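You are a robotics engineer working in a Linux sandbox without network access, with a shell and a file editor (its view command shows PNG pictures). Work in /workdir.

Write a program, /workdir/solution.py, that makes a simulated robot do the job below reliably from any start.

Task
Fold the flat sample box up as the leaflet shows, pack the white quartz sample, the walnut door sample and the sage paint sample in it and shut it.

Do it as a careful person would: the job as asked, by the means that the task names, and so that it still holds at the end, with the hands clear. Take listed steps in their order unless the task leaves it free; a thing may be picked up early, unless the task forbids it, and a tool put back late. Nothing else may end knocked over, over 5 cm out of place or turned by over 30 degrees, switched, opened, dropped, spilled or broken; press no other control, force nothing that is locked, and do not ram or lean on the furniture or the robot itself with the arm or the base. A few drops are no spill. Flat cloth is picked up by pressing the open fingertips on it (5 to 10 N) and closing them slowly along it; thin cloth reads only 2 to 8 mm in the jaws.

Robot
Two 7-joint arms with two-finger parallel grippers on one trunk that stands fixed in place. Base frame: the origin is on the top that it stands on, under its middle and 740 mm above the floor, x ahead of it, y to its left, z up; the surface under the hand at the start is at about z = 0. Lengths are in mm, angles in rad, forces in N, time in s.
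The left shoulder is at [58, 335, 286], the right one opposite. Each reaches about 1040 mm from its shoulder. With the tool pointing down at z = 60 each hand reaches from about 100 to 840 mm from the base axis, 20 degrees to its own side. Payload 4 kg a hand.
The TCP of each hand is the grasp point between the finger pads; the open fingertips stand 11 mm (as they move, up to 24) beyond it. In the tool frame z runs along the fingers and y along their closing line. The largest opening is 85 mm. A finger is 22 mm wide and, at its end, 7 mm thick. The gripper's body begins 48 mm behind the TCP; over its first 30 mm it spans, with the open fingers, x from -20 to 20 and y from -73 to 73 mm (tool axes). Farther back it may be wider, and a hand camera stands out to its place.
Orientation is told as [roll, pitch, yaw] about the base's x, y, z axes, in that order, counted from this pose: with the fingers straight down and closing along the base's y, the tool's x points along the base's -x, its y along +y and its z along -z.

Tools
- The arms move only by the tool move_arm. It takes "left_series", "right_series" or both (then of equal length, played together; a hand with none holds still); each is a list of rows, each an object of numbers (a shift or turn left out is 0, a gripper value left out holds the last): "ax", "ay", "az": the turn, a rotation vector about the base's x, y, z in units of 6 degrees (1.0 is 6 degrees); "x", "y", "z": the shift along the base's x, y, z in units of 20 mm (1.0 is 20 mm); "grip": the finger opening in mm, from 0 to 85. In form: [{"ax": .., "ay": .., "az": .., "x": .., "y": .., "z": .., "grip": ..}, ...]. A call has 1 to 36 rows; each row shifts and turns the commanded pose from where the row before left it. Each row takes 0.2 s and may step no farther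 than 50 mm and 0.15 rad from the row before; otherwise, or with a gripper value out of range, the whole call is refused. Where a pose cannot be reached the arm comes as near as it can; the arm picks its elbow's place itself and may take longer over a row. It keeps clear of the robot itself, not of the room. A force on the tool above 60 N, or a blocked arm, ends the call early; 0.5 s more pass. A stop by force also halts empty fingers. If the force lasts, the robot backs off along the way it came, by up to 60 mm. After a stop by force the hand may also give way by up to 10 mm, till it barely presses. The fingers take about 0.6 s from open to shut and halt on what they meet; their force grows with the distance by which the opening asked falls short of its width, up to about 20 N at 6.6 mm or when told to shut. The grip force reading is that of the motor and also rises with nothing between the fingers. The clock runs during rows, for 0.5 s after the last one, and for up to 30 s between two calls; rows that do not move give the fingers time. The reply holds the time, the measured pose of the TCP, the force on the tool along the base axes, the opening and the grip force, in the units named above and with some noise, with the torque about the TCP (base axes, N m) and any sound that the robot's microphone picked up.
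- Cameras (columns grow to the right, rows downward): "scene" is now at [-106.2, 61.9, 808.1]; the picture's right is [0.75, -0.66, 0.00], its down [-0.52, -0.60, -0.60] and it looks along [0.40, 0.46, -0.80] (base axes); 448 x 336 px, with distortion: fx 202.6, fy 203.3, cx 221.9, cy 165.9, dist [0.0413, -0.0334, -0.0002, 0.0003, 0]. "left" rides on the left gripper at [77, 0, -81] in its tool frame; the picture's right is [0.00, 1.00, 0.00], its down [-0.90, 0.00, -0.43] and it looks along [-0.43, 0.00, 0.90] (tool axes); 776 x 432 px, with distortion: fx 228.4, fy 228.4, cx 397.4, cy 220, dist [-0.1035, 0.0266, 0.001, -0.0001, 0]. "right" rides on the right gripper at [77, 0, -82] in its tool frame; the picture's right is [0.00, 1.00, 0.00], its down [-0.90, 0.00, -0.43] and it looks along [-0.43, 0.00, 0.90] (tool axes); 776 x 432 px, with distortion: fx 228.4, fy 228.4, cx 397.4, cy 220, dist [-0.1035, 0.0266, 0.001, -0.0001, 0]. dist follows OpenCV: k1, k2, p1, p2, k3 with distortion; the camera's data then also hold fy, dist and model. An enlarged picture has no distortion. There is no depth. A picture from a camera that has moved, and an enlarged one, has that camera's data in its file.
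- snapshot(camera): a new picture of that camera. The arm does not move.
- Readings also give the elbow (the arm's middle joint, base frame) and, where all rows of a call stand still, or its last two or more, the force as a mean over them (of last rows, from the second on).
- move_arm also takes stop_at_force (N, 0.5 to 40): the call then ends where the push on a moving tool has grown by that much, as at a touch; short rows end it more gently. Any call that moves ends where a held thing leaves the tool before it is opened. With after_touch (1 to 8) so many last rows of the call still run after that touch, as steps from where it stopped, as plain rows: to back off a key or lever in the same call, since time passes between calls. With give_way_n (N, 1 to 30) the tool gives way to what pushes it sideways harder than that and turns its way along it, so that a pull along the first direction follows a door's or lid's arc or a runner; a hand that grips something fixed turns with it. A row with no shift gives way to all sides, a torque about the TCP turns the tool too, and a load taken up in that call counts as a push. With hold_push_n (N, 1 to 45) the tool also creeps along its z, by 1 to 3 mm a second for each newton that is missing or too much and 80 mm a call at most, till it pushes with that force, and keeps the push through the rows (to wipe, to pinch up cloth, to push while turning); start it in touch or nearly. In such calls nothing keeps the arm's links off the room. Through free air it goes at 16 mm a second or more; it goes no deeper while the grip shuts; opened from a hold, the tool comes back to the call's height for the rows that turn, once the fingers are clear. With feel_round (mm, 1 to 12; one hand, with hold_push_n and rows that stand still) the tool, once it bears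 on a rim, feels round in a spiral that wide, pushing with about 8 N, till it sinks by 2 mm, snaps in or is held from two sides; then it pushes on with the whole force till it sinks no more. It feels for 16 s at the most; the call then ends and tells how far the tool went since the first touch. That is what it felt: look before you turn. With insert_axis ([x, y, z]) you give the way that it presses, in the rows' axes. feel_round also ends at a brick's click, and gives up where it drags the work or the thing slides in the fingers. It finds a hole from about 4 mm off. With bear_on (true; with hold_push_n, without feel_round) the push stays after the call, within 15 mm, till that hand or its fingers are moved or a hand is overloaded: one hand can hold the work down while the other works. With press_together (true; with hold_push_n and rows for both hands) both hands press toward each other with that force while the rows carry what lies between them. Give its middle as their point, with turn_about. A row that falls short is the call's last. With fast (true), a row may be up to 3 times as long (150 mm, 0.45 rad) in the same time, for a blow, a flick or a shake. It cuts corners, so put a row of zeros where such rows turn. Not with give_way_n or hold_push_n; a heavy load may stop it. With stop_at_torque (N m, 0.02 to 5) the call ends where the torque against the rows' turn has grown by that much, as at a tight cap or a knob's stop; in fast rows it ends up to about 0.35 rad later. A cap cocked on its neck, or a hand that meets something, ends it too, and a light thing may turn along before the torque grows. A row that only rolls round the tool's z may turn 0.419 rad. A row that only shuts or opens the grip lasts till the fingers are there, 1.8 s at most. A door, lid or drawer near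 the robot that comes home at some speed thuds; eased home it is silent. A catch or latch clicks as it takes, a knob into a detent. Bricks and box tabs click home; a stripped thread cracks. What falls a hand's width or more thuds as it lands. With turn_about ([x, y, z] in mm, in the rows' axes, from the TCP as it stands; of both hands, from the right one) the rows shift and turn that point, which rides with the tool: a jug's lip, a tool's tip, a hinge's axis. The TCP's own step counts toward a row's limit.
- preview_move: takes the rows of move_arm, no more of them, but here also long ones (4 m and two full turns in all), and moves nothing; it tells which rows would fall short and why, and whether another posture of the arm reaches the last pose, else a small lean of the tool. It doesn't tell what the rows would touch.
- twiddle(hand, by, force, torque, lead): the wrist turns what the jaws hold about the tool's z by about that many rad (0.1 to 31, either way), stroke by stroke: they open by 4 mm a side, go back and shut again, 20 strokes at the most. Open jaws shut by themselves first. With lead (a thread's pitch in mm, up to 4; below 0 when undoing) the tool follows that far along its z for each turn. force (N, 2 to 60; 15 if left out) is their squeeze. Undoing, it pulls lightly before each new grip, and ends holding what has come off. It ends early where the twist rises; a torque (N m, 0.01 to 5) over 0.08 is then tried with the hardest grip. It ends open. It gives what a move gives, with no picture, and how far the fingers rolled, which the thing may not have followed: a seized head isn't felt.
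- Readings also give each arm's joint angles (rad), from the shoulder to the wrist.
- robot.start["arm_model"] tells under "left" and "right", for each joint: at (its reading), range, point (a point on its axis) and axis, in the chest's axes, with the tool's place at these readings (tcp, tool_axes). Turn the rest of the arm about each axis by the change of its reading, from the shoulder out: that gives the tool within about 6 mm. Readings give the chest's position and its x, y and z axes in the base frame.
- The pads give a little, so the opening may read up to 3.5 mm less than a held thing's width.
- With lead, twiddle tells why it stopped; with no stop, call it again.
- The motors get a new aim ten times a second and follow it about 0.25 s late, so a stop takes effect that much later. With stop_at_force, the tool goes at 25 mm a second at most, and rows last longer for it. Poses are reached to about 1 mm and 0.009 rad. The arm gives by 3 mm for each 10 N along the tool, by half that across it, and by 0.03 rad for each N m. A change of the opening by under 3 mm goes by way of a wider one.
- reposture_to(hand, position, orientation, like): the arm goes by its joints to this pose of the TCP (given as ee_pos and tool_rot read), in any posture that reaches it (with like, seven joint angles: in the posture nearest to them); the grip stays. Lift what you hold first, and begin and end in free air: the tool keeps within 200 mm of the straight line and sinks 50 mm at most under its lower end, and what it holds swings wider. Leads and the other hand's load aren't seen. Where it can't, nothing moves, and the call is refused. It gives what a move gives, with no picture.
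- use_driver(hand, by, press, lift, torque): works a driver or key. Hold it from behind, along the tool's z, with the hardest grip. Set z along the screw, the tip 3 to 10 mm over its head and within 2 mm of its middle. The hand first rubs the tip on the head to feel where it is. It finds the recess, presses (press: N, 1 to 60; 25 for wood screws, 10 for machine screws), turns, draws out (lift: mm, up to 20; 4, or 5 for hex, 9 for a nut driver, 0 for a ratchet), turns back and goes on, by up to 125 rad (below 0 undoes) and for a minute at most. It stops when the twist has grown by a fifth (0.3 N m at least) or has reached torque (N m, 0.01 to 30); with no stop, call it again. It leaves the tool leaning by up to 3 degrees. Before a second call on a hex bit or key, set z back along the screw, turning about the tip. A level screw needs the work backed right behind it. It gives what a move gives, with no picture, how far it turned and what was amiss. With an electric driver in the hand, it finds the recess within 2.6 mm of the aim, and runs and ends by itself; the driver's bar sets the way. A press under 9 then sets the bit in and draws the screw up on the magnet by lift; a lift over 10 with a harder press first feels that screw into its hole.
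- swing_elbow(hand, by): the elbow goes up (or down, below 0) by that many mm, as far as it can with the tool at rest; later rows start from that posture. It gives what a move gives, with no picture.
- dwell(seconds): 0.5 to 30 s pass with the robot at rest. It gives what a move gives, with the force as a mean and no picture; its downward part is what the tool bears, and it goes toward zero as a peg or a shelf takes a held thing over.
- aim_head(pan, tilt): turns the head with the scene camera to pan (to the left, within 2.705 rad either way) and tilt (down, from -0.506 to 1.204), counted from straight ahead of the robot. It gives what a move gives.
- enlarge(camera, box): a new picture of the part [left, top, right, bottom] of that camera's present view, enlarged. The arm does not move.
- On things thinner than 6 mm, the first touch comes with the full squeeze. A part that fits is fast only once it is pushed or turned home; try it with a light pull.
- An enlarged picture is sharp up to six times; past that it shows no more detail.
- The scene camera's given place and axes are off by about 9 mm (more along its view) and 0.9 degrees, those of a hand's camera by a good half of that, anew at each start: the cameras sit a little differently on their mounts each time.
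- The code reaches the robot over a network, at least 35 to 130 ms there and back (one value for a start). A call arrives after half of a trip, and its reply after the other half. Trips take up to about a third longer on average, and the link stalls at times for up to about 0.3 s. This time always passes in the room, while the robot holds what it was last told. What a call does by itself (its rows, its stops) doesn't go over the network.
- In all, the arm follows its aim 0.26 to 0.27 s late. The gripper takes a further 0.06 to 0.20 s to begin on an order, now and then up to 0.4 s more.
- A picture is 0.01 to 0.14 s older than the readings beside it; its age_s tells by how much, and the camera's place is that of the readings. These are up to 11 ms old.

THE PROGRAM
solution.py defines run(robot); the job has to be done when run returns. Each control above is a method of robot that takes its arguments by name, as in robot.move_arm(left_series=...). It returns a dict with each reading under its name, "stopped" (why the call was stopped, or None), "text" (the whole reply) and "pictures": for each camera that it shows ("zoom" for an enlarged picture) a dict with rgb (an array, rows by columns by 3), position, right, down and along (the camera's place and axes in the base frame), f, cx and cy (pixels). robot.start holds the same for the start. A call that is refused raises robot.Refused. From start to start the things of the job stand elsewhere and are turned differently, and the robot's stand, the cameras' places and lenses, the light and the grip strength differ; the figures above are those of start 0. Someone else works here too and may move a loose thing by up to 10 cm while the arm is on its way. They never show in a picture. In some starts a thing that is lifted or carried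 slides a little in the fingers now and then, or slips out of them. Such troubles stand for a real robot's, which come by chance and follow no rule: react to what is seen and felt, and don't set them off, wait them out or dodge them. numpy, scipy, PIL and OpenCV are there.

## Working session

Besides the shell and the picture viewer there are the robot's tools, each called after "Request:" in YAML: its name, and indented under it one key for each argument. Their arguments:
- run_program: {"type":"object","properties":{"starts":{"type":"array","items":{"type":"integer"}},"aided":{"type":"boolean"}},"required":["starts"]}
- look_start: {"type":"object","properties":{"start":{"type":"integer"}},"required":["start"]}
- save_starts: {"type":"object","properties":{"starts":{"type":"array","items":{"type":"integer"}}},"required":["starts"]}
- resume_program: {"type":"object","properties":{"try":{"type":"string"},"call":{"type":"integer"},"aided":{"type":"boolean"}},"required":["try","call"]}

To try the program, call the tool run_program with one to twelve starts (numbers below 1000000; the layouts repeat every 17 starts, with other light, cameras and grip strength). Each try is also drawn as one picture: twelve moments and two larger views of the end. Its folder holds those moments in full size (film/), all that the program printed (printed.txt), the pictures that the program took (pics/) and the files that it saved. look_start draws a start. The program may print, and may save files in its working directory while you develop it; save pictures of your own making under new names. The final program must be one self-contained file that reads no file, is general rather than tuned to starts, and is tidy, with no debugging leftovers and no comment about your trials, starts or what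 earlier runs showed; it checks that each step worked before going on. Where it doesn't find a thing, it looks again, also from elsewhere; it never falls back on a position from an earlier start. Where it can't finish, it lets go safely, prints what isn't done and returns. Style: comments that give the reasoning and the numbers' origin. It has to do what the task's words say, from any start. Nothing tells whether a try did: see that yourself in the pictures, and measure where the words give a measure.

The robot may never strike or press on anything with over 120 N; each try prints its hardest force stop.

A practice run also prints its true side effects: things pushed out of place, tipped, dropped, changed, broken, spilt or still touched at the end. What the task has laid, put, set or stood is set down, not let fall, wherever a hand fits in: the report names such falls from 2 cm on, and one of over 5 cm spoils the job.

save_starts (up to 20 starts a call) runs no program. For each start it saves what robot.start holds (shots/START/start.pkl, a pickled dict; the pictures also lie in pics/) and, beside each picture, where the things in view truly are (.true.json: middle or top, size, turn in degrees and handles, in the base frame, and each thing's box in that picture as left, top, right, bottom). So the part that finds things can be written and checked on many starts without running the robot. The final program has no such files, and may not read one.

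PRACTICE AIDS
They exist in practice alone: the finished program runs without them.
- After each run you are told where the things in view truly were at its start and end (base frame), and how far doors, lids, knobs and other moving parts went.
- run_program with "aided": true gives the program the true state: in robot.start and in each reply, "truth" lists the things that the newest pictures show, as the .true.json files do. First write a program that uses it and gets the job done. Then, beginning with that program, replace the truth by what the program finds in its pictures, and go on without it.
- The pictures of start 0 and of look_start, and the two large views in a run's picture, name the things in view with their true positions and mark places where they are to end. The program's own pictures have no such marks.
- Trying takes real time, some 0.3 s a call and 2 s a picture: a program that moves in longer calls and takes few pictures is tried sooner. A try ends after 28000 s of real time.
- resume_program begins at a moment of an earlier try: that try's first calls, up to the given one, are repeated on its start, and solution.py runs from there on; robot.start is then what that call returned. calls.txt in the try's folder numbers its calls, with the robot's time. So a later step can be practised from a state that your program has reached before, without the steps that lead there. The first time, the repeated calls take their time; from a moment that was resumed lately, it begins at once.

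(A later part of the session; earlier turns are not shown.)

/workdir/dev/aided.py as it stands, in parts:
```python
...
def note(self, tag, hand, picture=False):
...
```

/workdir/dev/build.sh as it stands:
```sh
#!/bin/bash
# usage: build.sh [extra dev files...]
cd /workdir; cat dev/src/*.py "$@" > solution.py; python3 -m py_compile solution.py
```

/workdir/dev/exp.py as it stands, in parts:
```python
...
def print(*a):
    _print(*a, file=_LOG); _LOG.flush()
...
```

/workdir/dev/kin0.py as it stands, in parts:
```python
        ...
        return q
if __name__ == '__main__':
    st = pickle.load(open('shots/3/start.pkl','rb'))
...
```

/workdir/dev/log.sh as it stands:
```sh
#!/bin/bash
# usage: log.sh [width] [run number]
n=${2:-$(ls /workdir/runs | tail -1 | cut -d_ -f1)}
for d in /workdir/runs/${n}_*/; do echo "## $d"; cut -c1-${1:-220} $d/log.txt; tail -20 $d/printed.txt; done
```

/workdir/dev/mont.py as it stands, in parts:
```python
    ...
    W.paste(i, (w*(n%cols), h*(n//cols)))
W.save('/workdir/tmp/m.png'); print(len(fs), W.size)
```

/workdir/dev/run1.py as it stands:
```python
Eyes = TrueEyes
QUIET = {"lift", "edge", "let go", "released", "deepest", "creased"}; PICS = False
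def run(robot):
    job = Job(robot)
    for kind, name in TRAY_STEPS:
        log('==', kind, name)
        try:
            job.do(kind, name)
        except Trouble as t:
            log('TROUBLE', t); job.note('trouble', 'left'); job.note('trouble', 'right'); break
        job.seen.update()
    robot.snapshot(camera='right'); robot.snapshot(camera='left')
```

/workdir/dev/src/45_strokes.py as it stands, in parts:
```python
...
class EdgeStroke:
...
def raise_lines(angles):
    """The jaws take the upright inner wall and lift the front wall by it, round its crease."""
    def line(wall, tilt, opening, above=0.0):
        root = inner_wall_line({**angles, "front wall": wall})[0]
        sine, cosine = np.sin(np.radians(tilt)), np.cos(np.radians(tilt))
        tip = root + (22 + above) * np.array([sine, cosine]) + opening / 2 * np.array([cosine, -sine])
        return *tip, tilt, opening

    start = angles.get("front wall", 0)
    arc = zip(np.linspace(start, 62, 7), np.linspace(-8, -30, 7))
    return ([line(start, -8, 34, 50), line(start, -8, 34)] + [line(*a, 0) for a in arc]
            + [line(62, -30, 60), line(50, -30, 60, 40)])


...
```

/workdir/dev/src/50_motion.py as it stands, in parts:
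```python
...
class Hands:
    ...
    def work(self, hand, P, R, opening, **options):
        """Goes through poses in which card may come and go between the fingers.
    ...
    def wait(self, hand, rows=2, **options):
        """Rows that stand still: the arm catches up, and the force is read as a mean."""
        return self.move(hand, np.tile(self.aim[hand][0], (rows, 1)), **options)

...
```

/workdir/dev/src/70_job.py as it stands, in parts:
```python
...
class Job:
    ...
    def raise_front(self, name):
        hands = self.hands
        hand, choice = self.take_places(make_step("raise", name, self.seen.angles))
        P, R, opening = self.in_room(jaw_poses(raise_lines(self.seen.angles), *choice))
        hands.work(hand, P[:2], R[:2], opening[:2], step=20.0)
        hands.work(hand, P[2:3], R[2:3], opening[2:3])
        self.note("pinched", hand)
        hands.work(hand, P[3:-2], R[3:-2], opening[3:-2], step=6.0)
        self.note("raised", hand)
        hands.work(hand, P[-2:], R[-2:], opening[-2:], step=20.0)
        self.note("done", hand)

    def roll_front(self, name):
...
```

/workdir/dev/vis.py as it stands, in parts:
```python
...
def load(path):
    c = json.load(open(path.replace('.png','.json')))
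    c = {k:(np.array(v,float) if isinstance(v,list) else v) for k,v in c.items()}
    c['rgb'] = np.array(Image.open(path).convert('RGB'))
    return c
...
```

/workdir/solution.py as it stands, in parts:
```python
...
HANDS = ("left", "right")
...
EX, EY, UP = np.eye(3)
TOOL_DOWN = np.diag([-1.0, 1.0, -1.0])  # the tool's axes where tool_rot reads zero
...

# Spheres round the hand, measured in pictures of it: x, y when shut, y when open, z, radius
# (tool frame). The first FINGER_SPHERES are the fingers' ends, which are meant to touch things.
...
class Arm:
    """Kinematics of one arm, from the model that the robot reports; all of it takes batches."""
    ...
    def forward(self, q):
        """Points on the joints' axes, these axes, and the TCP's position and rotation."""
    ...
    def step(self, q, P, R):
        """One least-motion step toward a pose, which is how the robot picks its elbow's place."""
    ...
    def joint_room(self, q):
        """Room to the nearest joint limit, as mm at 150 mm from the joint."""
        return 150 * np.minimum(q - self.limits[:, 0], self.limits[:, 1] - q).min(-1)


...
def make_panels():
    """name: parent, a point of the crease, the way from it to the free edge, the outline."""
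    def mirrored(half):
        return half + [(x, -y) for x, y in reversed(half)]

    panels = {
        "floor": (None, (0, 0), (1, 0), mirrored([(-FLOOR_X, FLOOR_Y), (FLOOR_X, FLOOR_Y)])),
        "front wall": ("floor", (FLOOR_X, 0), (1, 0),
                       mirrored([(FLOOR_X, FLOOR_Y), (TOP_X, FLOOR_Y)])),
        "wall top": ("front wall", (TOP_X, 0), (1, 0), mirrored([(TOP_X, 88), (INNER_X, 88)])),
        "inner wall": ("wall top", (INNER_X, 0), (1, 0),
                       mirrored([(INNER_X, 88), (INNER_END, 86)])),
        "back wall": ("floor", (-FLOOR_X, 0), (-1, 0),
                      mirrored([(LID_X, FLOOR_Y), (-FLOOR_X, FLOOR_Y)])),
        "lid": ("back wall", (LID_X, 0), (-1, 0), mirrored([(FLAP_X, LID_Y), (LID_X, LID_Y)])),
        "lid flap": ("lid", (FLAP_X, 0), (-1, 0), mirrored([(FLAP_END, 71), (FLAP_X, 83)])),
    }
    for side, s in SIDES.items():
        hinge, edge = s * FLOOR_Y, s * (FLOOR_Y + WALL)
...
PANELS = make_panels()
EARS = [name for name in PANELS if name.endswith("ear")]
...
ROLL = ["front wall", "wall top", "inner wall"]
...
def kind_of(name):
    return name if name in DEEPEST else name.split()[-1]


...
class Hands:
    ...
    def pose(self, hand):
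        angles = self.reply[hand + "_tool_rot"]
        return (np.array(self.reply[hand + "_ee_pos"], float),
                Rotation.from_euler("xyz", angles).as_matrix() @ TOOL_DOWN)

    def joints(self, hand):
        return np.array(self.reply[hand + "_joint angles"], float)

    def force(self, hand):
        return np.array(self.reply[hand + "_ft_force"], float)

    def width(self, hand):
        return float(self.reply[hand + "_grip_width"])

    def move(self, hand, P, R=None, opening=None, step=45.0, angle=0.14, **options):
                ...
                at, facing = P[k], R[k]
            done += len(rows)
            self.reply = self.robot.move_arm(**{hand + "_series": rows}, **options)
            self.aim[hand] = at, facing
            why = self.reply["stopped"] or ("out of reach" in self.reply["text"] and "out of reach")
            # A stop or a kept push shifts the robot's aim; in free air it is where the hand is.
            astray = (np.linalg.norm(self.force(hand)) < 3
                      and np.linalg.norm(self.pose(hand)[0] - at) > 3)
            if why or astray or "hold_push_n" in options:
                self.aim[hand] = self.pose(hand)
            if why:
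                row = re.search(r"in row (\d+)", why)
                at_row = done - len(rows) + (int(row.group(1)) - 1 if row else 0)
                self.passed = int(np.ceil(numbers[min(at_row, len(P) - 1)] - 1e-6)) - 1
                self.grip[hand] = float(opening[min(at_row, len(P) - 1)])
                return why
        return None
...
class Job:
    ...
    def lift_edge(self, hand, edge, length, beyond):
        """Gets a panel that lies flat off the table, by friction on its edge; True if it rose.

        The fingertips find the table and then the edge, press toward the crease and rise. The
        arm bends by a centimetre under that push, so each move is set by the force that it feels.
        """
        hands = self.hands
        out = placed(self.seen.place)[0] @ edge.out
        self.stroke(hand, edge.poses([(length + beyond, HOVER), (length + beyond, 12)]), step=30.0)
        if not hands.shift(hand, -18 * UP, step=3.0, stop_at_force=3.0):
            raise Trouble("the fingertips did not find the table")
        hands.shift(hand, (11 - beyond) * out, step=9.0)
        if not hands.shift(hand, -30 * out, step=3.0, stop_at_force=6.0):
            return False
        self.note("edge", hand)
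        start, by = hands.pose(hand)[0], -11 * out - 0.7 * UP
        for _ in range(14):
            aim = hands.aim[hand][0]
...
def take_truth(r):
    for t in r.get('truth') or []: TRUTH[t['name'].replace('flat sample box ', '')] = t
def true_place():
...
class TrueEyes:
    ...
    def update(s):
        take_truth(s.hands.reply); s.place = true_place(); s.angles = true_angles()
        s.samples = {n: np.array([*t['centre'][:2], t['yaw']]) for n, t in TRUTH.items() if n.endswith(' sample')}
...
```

```bash
cd /workdir && cat > dev/mock.py <<'EOF'
"""Kinematic stand-in for the robot: catches code errors and planning dead ends offline."""
import pickle, json, sys, time, os
os.chdir('/workdir/tmp')
src = open('/workdir/solution.py').read()
G = {'__name__': 'solution'}; exec(compile(src, '/workdir/solution.py', 'exec'), G); globals().update({k: v for k, v in G.items() if k != '__name__'})
class Mock:
    class Refused(Exception): pass
    def __init__(s, k):
        s.start = pickle.load(open(f'/workdir/shots/{k}/start.pkl', 'rb')); s.T = {}
        for c in ('scene', 'left', 'right'):
            for x in json.load(open(f'/workdir/shots/{k}/pics/000_{c}.true.json'))['things']: s.T[x['name']] = x
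        s.start['truth'] = list(s.T.values()); s.start.setdefault('text', '')
        s.arms = {h: Arm(s.start, h) for h in HANDS}; s.q = {h: np.array(s.start[h+'_joint angles']) for h in HANDS}
        s.w = {h: 85. for h in HANDS}; s.F = {h: np.zeros(3) for h in HANDS}; s.t = 0; s.calls = 0
    def set(s, name, a):
        n = 'flat sample box '+name; s.T[n] = {**s.T.get(n, {'name': n}), 'now': a}
    def reply(s, stopped=None):
        s.calls += 1; r = {'stopped': stopped, 'text': stopped or '', 'time_s': s.t, 'truth': list(s.T.values()), 'pictures': {}}
        for h in HANDS:
            _, _, P, R = s.arms[h].forward(s.q[h])
            r.update({h+'_ee_pos': P, h+'_tool_rot': Rotation.from_matrix(R@TOOL_DOWN).as_euler('xyz'), h+'_joint angles': s.q[h], h+'_ft_force': s.F[h], h+'_grip_width': s.w[h]})
        return r
    def move_arm(s, left_series=None, right_series=None, **o):
        why = None
        for h, rows in (('left', left_series), ('right', right_series)):
            if not rows: continue
            assert len(rows) <= 36
            _, _, P, R = s.arms[h].forward(s.q[h])
            for r in rows:
                d = 20*np.array([r.get(k, 0) for k in 'xyz']); v = np.radians(6)*np.array([r.get('a'+k, 0) for k in 'xyz'])
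                assert np.linalg.norm(d) <= 50 and np.linalg.norm(v) <= 0.15 or o.get('fast'), (d, v)
                P = P+d; R = Rotation.from_rotvec(v).as_matrix()@R
                for _ in range(6): s.q[h], e = s.arms[h].step(s.q[h], P, R)
                if e > 0.004 or s.arms[h].joint_room(s.q[h]) < 0: why = 'out of reach (mock)'
                if 'grip' in r: assert 0 <= r['grip'] <= 85; s.w[h] = r['grip']
            s.F[h] = UP*o.get('hold_push_n', 0)
        s.t += 0.2*len(left_series or right_series)+0.6
        return s.reply(why or ('touch' if 'stop_at_force' in o and s.touch else None))
    touch = False
    def reposture_to(s, hand, position, orientation, like):
        s.t += 0.8+2.86*np.abs(np.array(like)-s.q[hand]).max(); s.q[hand] = np.array(like); return s.reply()
    def snapshot(s, camera): return s.reply()
    def dwell(s, seconds): s.t += seconds; return s.reply()
REST = {'side': 90, 'ear': 79, 'inner wall': 89, 'wing': 96, 'flap': 99}
def after(m, kind, name):
    if kind in ('crease', 'ear'): m.set(name, REST[kind_of(name)])
    if kind == 'crease' and name.endswith('side'):
        for e in EARS:
            if PANELS[e][0] == name: m.set(e, -41)
    if name == 'inner wall': m.set('wall top', 11)
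    if kind == 'raise': m.set(name, 30)
    if kind == 'roll': m.set(name, 50); m.set('wall top', 33)
    if kind == 'seat': [m.set(n, 90) for n in ROLL]
if __name__ == '__main__':
    for k in map(int, sys.argv[1:]):
        m = Mock(k); G['TRUTH'].clear(); G['LAST'].clear(); t0 = time.time(); out = []
        Job.lift_edge = lambda *a: True
        do = Job.do if not hasattr(Job, '_do') else Job._do; Job._do = do
        def patched(self, kind, name):
            try: do(self, kind, name)
            except Trouble as t: out.append(f'!!{kind} {name}: {t}'); raise
            after(m, kind, name); self.hands.reply = m.reply(); out.append(f"{kind[:2]}{(self.holder or '-')[0]}{m.t:.0f}")
        Job.do = patched
        G['run'](m); print(k, ' '.join(out), f'calls {m.calls} cpu {time.time()-t0:.0f}')
EOF
python3 dev/mock.py 9 4 5 6 8 16
```

```text
9 crl32 crr74 ear93 ear105 str119 ear156 eal182 stl202 crr238 !!raise front wall: the arms cannot get at it calls 125 cpu 4
4 crl43 crr75 ear93 ear107 str113 ear127 eal164 stl183 crr218 !!raise front wall: the arms cannot get at it calls 110 cpu 4
5 crl31 crr69 ear83 ear98 str103 ear115 eal135 stl152 crr187 !!raise front wall: the arms cannot get at it calls 104 cpu 4
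6 crl31 crr72 !!ear right back ear: the arms cannot get at it calls 34 cpu 1
8 crl29 crr69 eal99 ear126 str134 ear167 eal195 stl204 crr238 rar262 ror289 ser314 calls 179 cpu 5
16 crl37 crr83 !!ear right back ear: the arms cannot get at it calls 38 cpu 2
```

```bash
cd /workdir && python3 - <<'EOF'
p='dev/src/45_strokes.py'; s=open(p).read()
s=s.replace("np.linspace(start, 62, 7), np.linspace(-8, -30, 7)","np.linspace(start, 52, 6), np.linspace(-6, -10, 6)").replace("line(start, -8, 34, 50), line(start, -8, 34)","line(start, -6, 34, 50), line(start, -6, 34)").replace("[line(62, -30, 60), line(50, -30, 60, 40)]","[line(52, -10, 0), line(40, -10, 70), line(40, -10, 70, 40)]")
open(p,'w').write(s)
p='dev/src/70_job.py'; s=open(p).read()
s=s.replace('''        hands.work(hand, P[3:-2], R[3:-2], opening[3:-2], step=6.0)
        self.note("raised", hand)
        hands.work(hand, P[-2:], R[-2:], opening[-2:], step=20.0)
''','''        hands.work(hand, P[3:-2], R[3:-2], opening[3:-2], step=6.0)
        hands.wait(hand, 8)
        self.note("raised", hand)
        hands.work(hand, P[-2:], R[-2:], opening[-2:], step=10.0)
''')
open(p,'w').write(s)
EOF
sed -i "s/m.set(name, 30)/m.set(name, 27)/" dev/mock.py; dev/build.sh dev/truthroom.py dev/aided.py dev/run1.py; python3 dev/mock.py 9 4 5 8 0 2 7 10 12 14 15
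```

```text
9 crl32 crr74 ear93 ear105 str119 ear156 eal182 stl202 crr238 rar254 ror279 ser301 calls 165 cpu 5
4 crl43 crr75 ear93 ear107 str113 ear127 eal164 stl183 crr218 rar235 ror260 ser281 calls 150 cpu 4
5 crl31 crr69 ear83 ear98 str103 ear115 eal135 stl152 crr187 rar202 ror223 ser248 calls 144 cpu 4
8 crl29 crr69 eal99 ear126 str134 ear167 eal195 stl204 crr238 rar253 ror274 ser299 calls 171 cpu 5
0 crl30 crr67 !!ear right back ear: the arms cannot get at it calls 36 cpu 1
2 crl37 crr84 !!ear right back ear: the arms cannot get at it calls 38 cpu 1
7 crl40 crr70 !!ear right back ear: the arms cannot get at it calls 36 cpu 1
10 crr30 crr56 !!ear right back ear: the arms cannot get at it calls 28 cpu 1
12 crl40 crr80 !!ear right back ear: the arms cannot get at it calls 41 cpu 1
14 crl41 crr82 !!ear right back ear: the arms cannot get at it calls 38 cpu 1
15 crl30 crr62 !!ear right back ear: the arms cannot get at it calls 34 cpu 1
```

Request:
run_program:
  starts: [9,5]
  aided: true

```text
start 9: the program ran to its end; ended at 115 s after 61 calls; force stops 1, the hardest at 60 N; side effects: sample box is still touched; sample box right back ear is still touched; picture: runs/035_start9/film.png
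truly, at the start (base frame, mm): flat sample box middle [312.0, 362.0, 2.0], turned 108.0 degrees; white quartz sample middle [632.0, 616.0, 10.0], turned -45.0 degrees; flat sample box inside top [310.0, 361.0, 3.0], turned 108.0 degrees; walnut door sample middle [423.0, 663.0, 10.0], turned 16.0 degrees; sage paint sample middle [600.0, 354.0, 10.0], turned -135.0 degrees; sample box leaflet middle [364.0, 30.0, 133.0], turned -142.0 degrees; flat sample box right front ear middle [392.0, 511.0, 2.0], turned to -0.0 degrees (shut 90.0, open 0.0); flat sample box wall top middle [456.0, 408.0, 2.0], turned to -0.0 degrees (shut 90.0, open 0.0); flat sample box front wall middle [428.0, 399.0, 2.0], turned to -0.0 degrees (shut 90.0, open 0.0); flat sample box inner wall middle [483.0, 417.0, 2.0], turned to 0.0 degrees (shut 90.0, open 0.0); flat sample box right side middle [276.0, 473.0, 2.0], turned to 0.0 degrees (shut 90.0, open 0.0); flat sample box left front ear middle [465.0, 288.0, 2.0], turned to -0.0 degrees (shut 90.0, open 0.0); flat sample box left side middle [348.0, 250.0, 2.0], turned to 0.0 degrees (shut 90.0, open 0.0); flat sample box left back ear middle [233.0, 213.0, 2.0], turned to 0.0 degrees (shut 90.0, open 0.0); flat sample box right back ear middle [160.0, 435.0, 2.0], turned to 0.0 degrees (shut 90.0, open 0.0); flat sample box back wall middle [196.0, 324.0, 2.0], turned to -0.0 degrees (shut 90.0, open 0.0)
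truly, at the end (base frame, mm): flat sample box middle [333.0, 352.0, 2.0], turned 105.0 degrees; white quartz sample middle [632.0, 616.0, 10.0], turned -45.0 degrees; flat sample box inside top [331.0, 351.0, 3.0], turned 105.0 degrees; walnut door sample middle [423.0, 663.0, 10.0], turned 16.0 degrees; flat sample box right back ear middle [200.0, 393.0, 26.0], turned to 32.7 degrees (shut 90.0, open 0.0); flat sample box back wall middle [215.0, 319.0, 2.0], turned to 0.0 degrees (shut 90.0, open 0.0); flat sample box left side middle [357.0, 264.0, 27.0], turned to 90.3 degrees (shut 90.0, open 0.0); flat sample box left back ear middle [251.0, 215.0, 27.0], turned to -40.3 degrees (shut 90.0, open 0.0); flat sample box right lid wing middle [70.0, 390.0, 2.0], turned to 0.0 degrees (shut 90.0, open 0.0); flat sample box right side middle [309.0, 439.0, 27.0], turned to 92.6 degrees (shut 90.0, open 0.0); flat sample box lid middle [102.0, 288.0, 2.0], turned to -0.0 degrees (shut 90.0, open 0.0); flat sample box front wall middle [450.0, 384.0, 2.0], turned to 0.7 degrees (shut 90.0, open 0.0); flat sample box left front ear middle [473.0, 275.0, 27.0], turned to -41.6 degrees (shut 90.0, open 0.0); flat sample box left lid wing middle [127.0, 184.0, 2.0], turned to 0.2 degrees (shut 90.0, open 0.0); flat sample box wall top middle [478.0, 392.0, 2.0], turned to -0.2 degrees (shut 90.0, open 0.0); flat sample box right front ear middle [415.0, 488.0, 28.0], turned to -41.2 degrees (shut 90.0, open 0.0)
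truly, parts that move: flat sample box right front ear turns from 90 (shut) to 0 (open) degrees: -0 at the start, -78.9 to -0 on the way, -41.2 at the end; flat sample box wall top turns from 90 (shut) to 0 (open) degrees: -0 at the start, -0.2 to -0 on the way, -0.2 at the end; flat sample box front wall turns from 90 (shut) to 0 (open) degrees: -0 at the start, -0 to 0.8 on the way, 0.7 at the end; flat sample box inner wall turns from 90 (shut) to 0 (open) degrees: 0 at the start, 0 to 0 on the way, -0 at the end; flat sample box right side turns from 90 (shut) to 0 (open) degrees: 0 at the start, 0 to 161.6 on the way, 92.6 at the end; flat sample box left front ear turns from 90 (shut) to 0 (open) degrees: -0 at the start, -78.9 to -0 on the way, -41.6 at the end; flat sample box left side turns from 90 (shut) to 0 (open) degrees: 0 at the start, 0 to 161.7 on the way, 90.3 at the end; flat sample box left back ear turns from 90 (shut) to 0 (open) degrees: 0 at the start, -76 to 0 on the way, -40.3 at the end

start 5: the program ran to its end; ended at 197 s after 121 calls; force stops 0; side effects: sample box is still touched; picture: runs/035_start5/film.png
truly, at the start (base frame, mm): flat sample box middle [331.0, 408.0, 2.0], turned 113.0 degrees; white quartz sample middle [369.0, 646.0, 10.0], turned -139.0 degrees; flat sample box inside top [329.0, 407.0, 3.0], turned 113.0 degrees; walnut door sample middle [577.0, 280.0, 10.0], turned -64.0 degrees; sage paint sample middle [720.0, 407.0, 10.0], turned -128.0 degrees; sample box leaflet middle [399.0, 44.0, 133.0], turned -131.0 degrees; flat sample box right front ear middle [398.0, 563.0, 2.0], turned to -0.0 degrees (shut 90.0, open 0.0); flat sample box left back ear middle [265.0,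 252.0, 2.0], turned to 0.0 degrees (shut 90.0, open 0.0); flat sample box wall top middle [470.0, 467.0, 2.0], turned to -0.0 degrees (shut 90.0, open 0.0); flat sample box inner wall middle [496.0, 478.0, 2.0], turned to 0.0 degrees (shut 90.0, open 0.0); flat sample box front wall middle [443.0, 456.0, 2.0], turned to -0.0 degrees (shut 90.0, open 0.0); flat sample box left side middle [377.0, 300.0, 2.0], turned to 0.0 degrees (shut 90.0, open 0.0); flat sample box right side middle [285.0, 515.0, 2.0], turned to 0.0 degrees (shut 90.0, open 0.0); flat sample box left lid wing middle [150.0, 214.0, 2.0], turned to 0.0 degrees (shut 90.0, open 0.0); flat sample box left front ear middle [490.0, 348.0, 2.0], turned to -0.0 degrees (shut 90.0, open 0.0); flat sample box back wall middle [219.0, 360.0, 2.0], turned to -0.0 degrees (shut 90.0, open 0.0)
truly, at the end (base frame, mm): flat sample box middle [387.0, 296.0, 2.0], turned 114.0 degrees; white quartz sample middle [369.0, 646.0, 10.0], turned -139.0 degrees; flat sample box inside top [385.0, 295.0, 3.0], turned 114.0 degrees; sage paint sample middle [720.0, 407.0, 10.0], turned -128.0 degrees; flat sample box right side middle [338.0, 403.0, 2.0], turned to -0.0 degrees (shut 90.0, open 0.0); flat sample box right back ear middle [227.0, 352.0, 2.0], turned to 0.3 degrees (shut 90.0, open 0.0); flat sample box back wall middle [275.0, 245.0, 2.0], turned to -0.0 degrees (shut 90.0, open 0.0); flat sample box left side middle [425.0, 213.0, 27.0], turned to 90.0 degrees (shut 90.0, open 0.0); flat sample box right front ear middle [450.0, 453.0, 2.0], turned to 0.0 degrees (shut 90.0, open 0.0); flat sample box right lid wing middle [121.0, 293.0, 2.0], turned to 0.0 degrees (shut 90.0, open 0.0); flat sample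 box front wall middle [498.0, 347.0, 2.0], turned to 0.0 degrees (shut 90.0, open 0.0); flat sample box left back ear middle [328.0, 148.0, 27.0], turned to -40.7 degrees (shut 90.0, open 0.0); flat sample box lid middle [169.0, 197.0, 2.0], turned to 0.0 degrees (shut 90.0, open 0.0); flat sample box wall top middle [524.0, 359.0, 2.0], turned to -0.0 degrees (shut 90.0, open 0.0); flat sample box inner wall middle [550.0, 370.0, 2.0], turned to -0.0 degrees (shut 90.0, open 0.0); flat sample box left lid wing middle [210.0, 98.0, 2.0], turned to 0.0 degrees (shut 90.0, open 0.0)
truly, parts that move: flat sample box right front ear turns from 90 (shut) to 0 (open) degrees: -0 at the start, -0 to -0 on the way, 0 at the end; flat sample box left back ear turns from 90 (shut) to 0 (open) degrees: 0 at the start, -77 to 0 on the way, -40.7 at the end; flat sample box wall top turns from 90 (shut) to 0 (open) degrees: -0 at the start, -0 to -0 on the way, -0 at the end; flat sample box inner wall turns from 90 (shut) to 0 (open) degrees: 0 at the start, 0 to 0 on the way, -0 at the end; flat sample box front wall turns from 90 (shut) to 0 (open) degrees: -0 at the start, -0 to -0 on the way, 0 at the end; flat sample box left side turns from 90 (shut) to 0 (open) degrees: 0 at the start, 0 to 161.8 on the way, 90 at the end; flat sample box right side turns from 90 (shut) to 0 (open) degrees: 0 at the start, 0 to 0.1 on the way, -0 at the end; flat sample box left lid wing turns from 90 (shut) to 0 (open) degrees: 0 at the start, 0 to 0 on the way, 0 at the end
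```

```bash
cd /workdir; dev/log.sh 170 | grep -v "^==" | sed 's/oF=[-0-9,]* //'
```

```text
## /workdir/runs/035_start5/
   50 done r tip=-52,-101,82 e=0,0,0 F=0,0,0 w=0  lbe=-41 lfe=-42 ls=91 box=[331. 409.  23.]t0
TROUBLE its edge slips off the fingertips
  197 trouble l tip=1,175,7 e=0,0,2 F=1,0,0 w=0  llw=0 ls=90 box=[387. 296.  24.]t0
  197 trouble r tip=-50,-45,6 e=0,1,0 F=0,0,1 w=0  
## /workdir/runs/035_start9/
   50 done r tip=-52,-102,84 e=0,0,0 F=-1,1,0 w=0  lbe=-40 lfe=-42 ls=91 box=[312. 363.  17.]t0
  107 done l tip=49,98,94 e=0,0,0 F=1,0,-1 w=0  llw=0 rbe=-41 rfe=-41 rs=90 box=[315. 364.  16.]t0
TROUBLE the left hand was stopped: stopped in row 15 (right hand): the force on the tool passed its limit at 60 N (the readings are from after the stop); the commanded po
  114 trouble l tip=-121,64,30 e=0,0,0 F=0,0,0 w=0 ['stopped in row 15 (right hand): the force on the tool passed its limit at 60 N (the readings are from after
  114 trouble r tip=-44,-50,3 e=7,-5,1 F=-1,1,1 w=0 ['stopped in row 15 (right hand): the force on the tool passed its limit at 60 N (the readings are from after
```

View /workdir/tmp/maps.png

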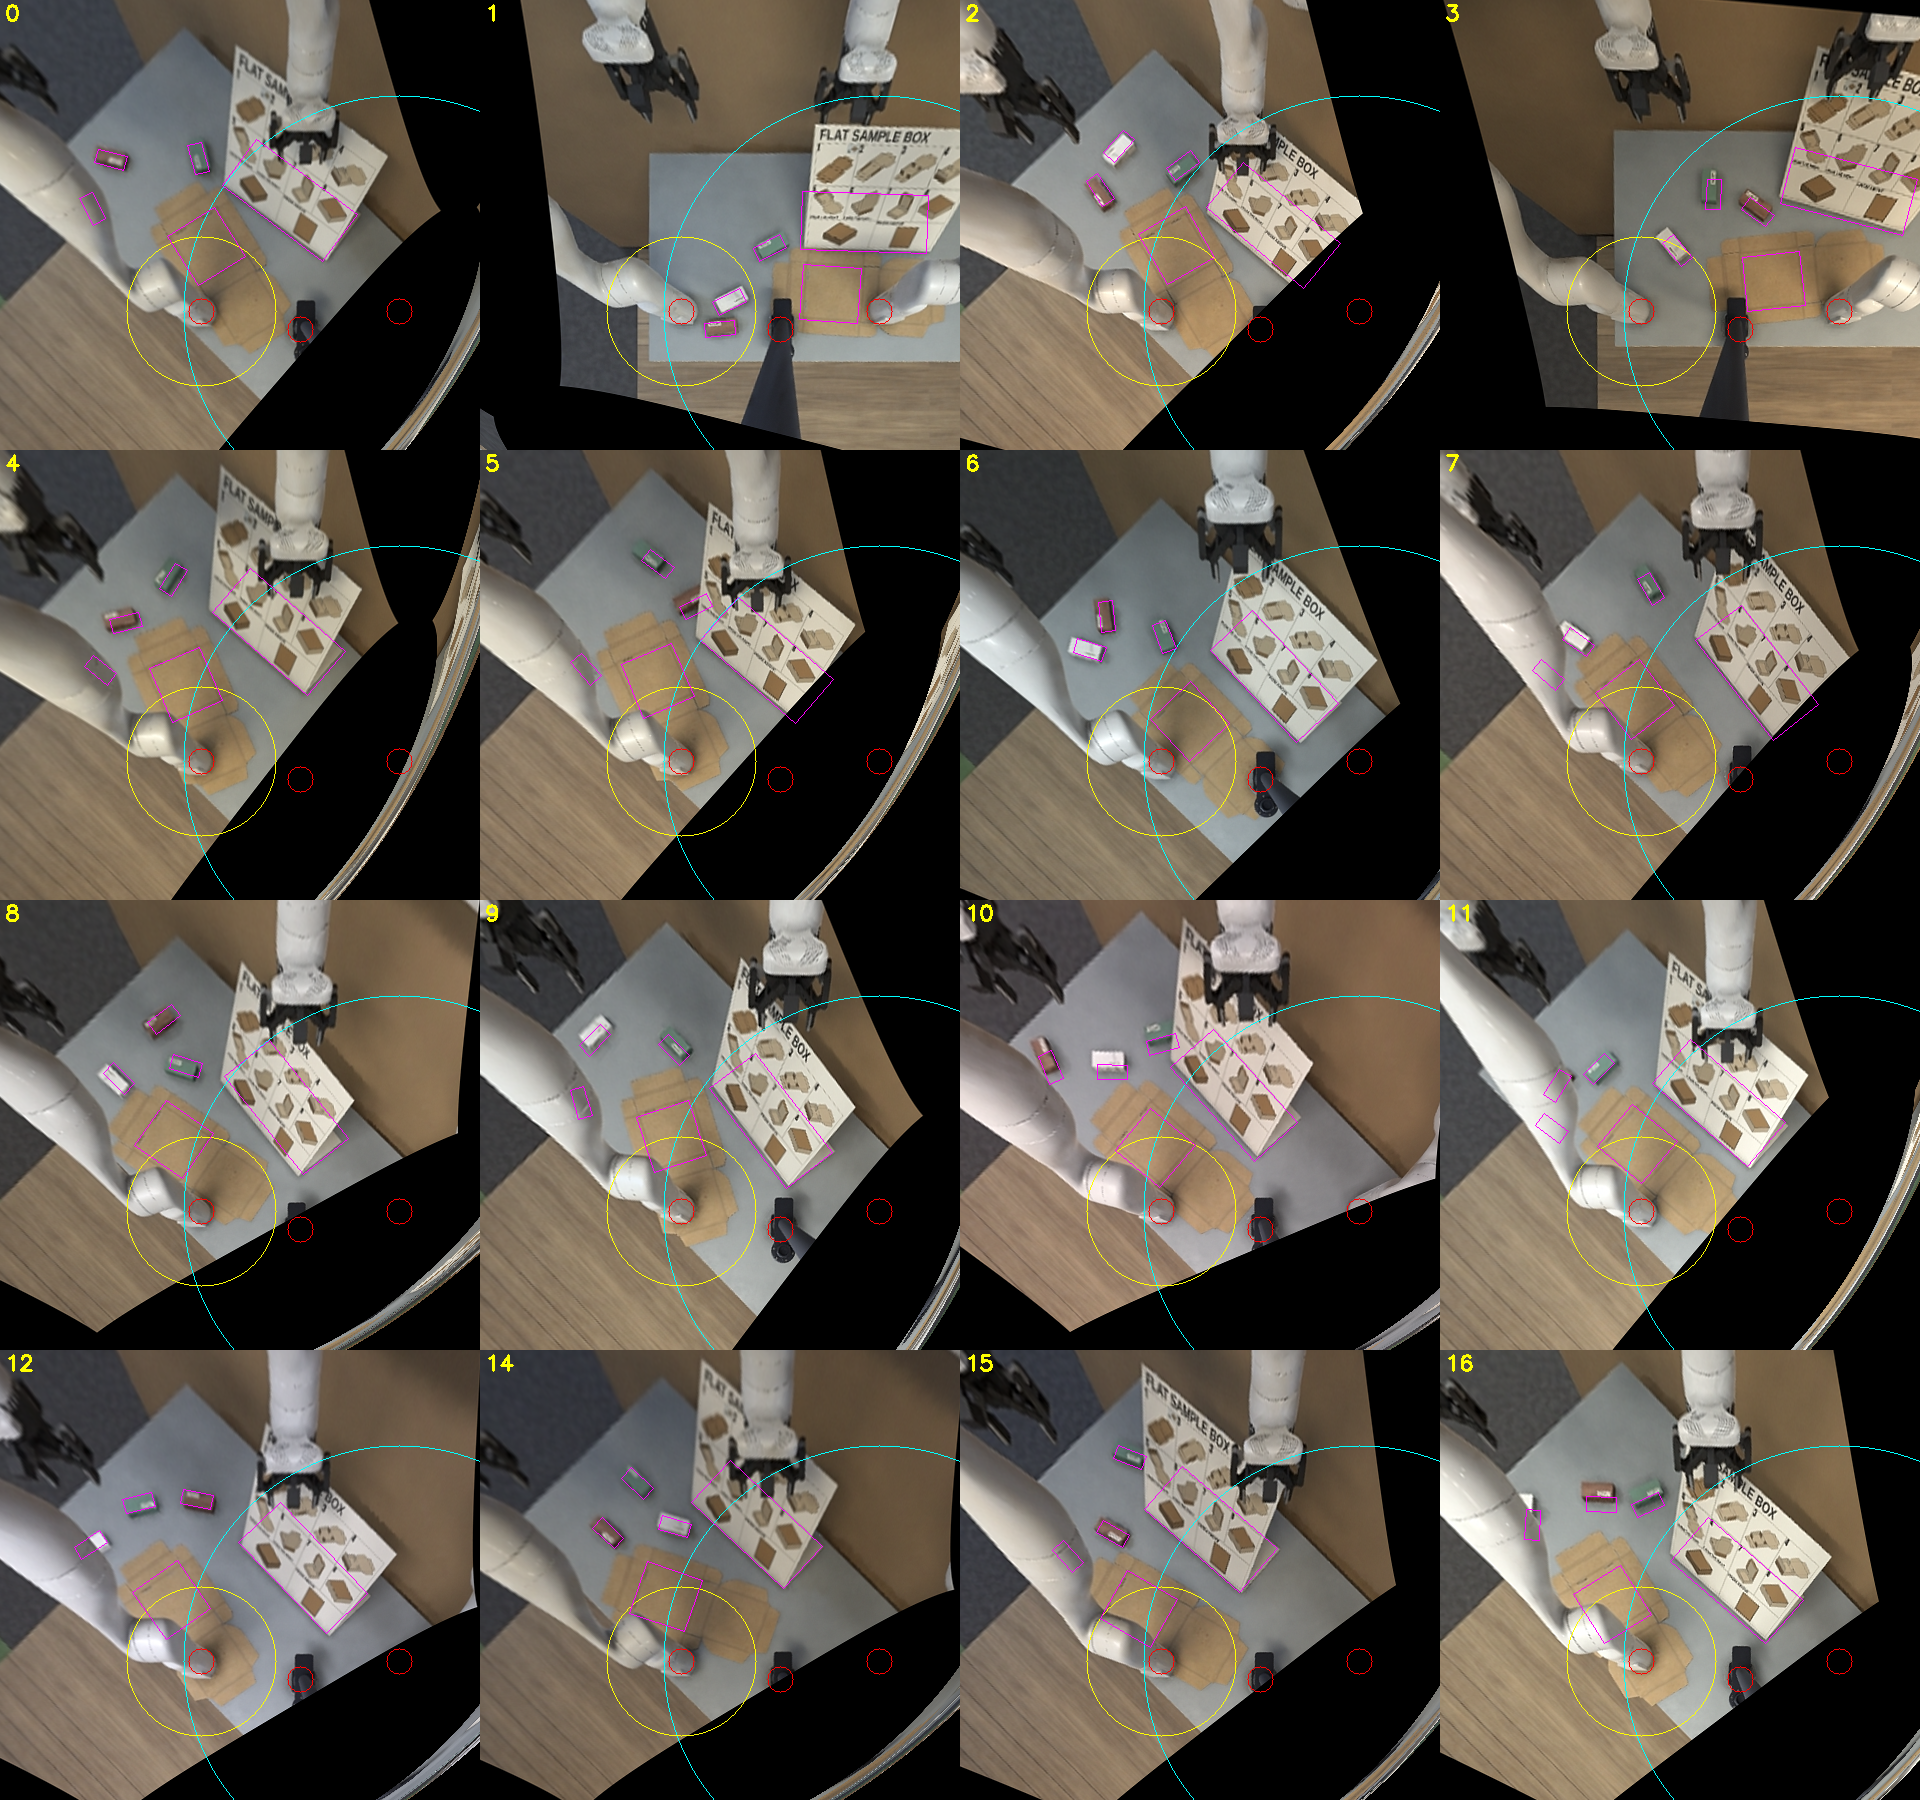

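View /workdir/runs/035_start5/film.png

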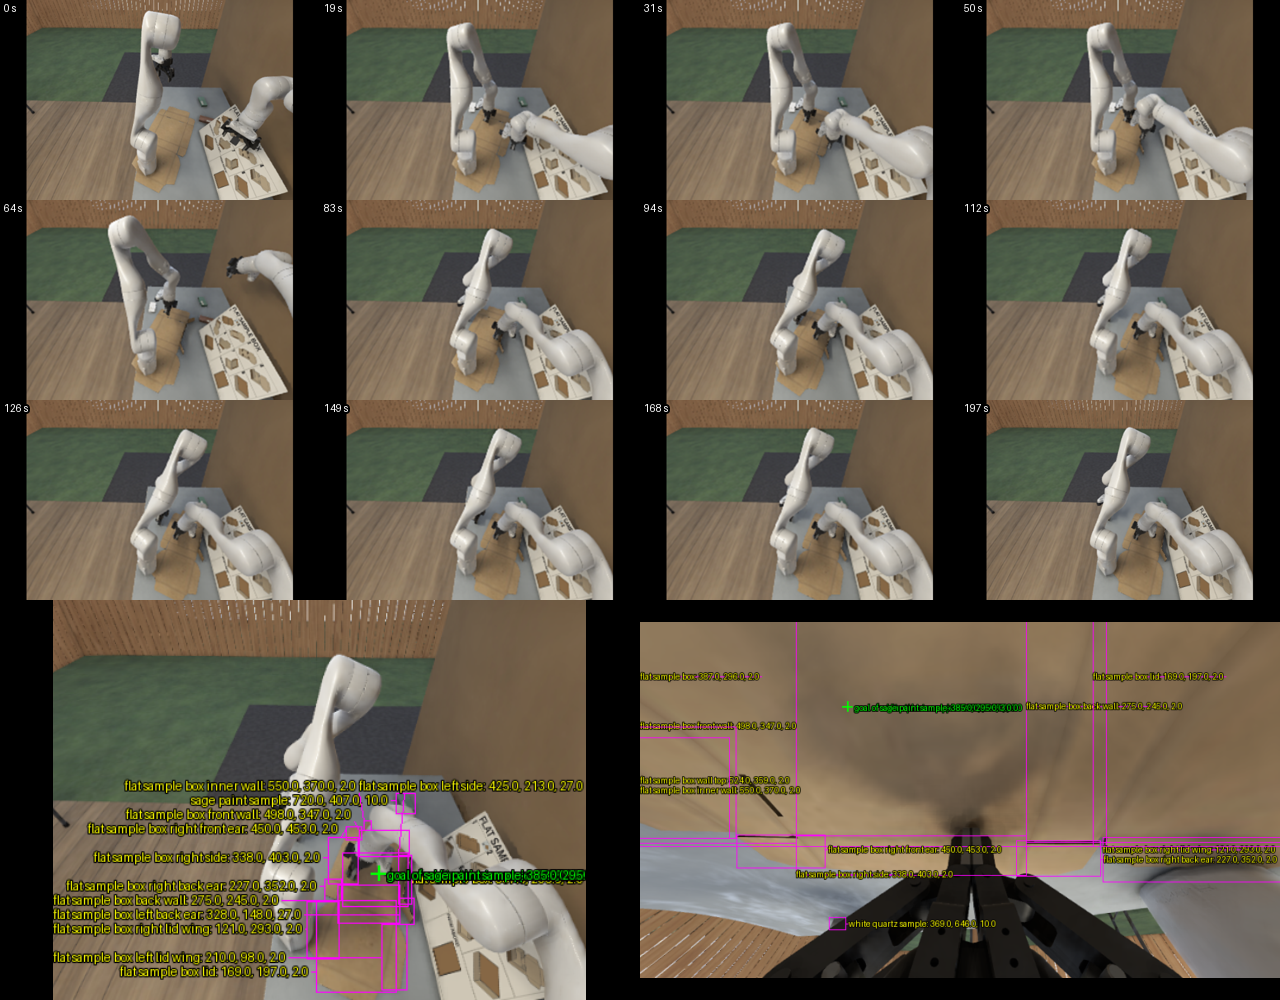

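```bash
cd /workdir; ls; wc -l dev/src/*.py dev/*.py
```

```text
__pycache__
dev
pics
runs
shots
solution.py
start0
tmp
   87 dev/src/10_geometry.py
  142 dev/src/20_arm.py
   95 dev/src/30_box.py
  191 dev/src/40_plan.py
  236 dev/src/45_strokes.py
  151 dev/src/50_motion.py
  306 dev/src/70_job.py
   46 dev/aided.py
   17 dev/base.py
   74 dev/exp.py
   34 dev/kin0.py
   64 dev/mock.py
   18 dev/mont.py
   12 dev/run1.py
   32 dev/run2.py
   39 dev/run3.py
   32 dev/run4.py
   12 dev/t_kin.py
   19 dev/t_plan.py
   16 dev/truthroom.py
   29 dev/vis.py
 1652 total
```

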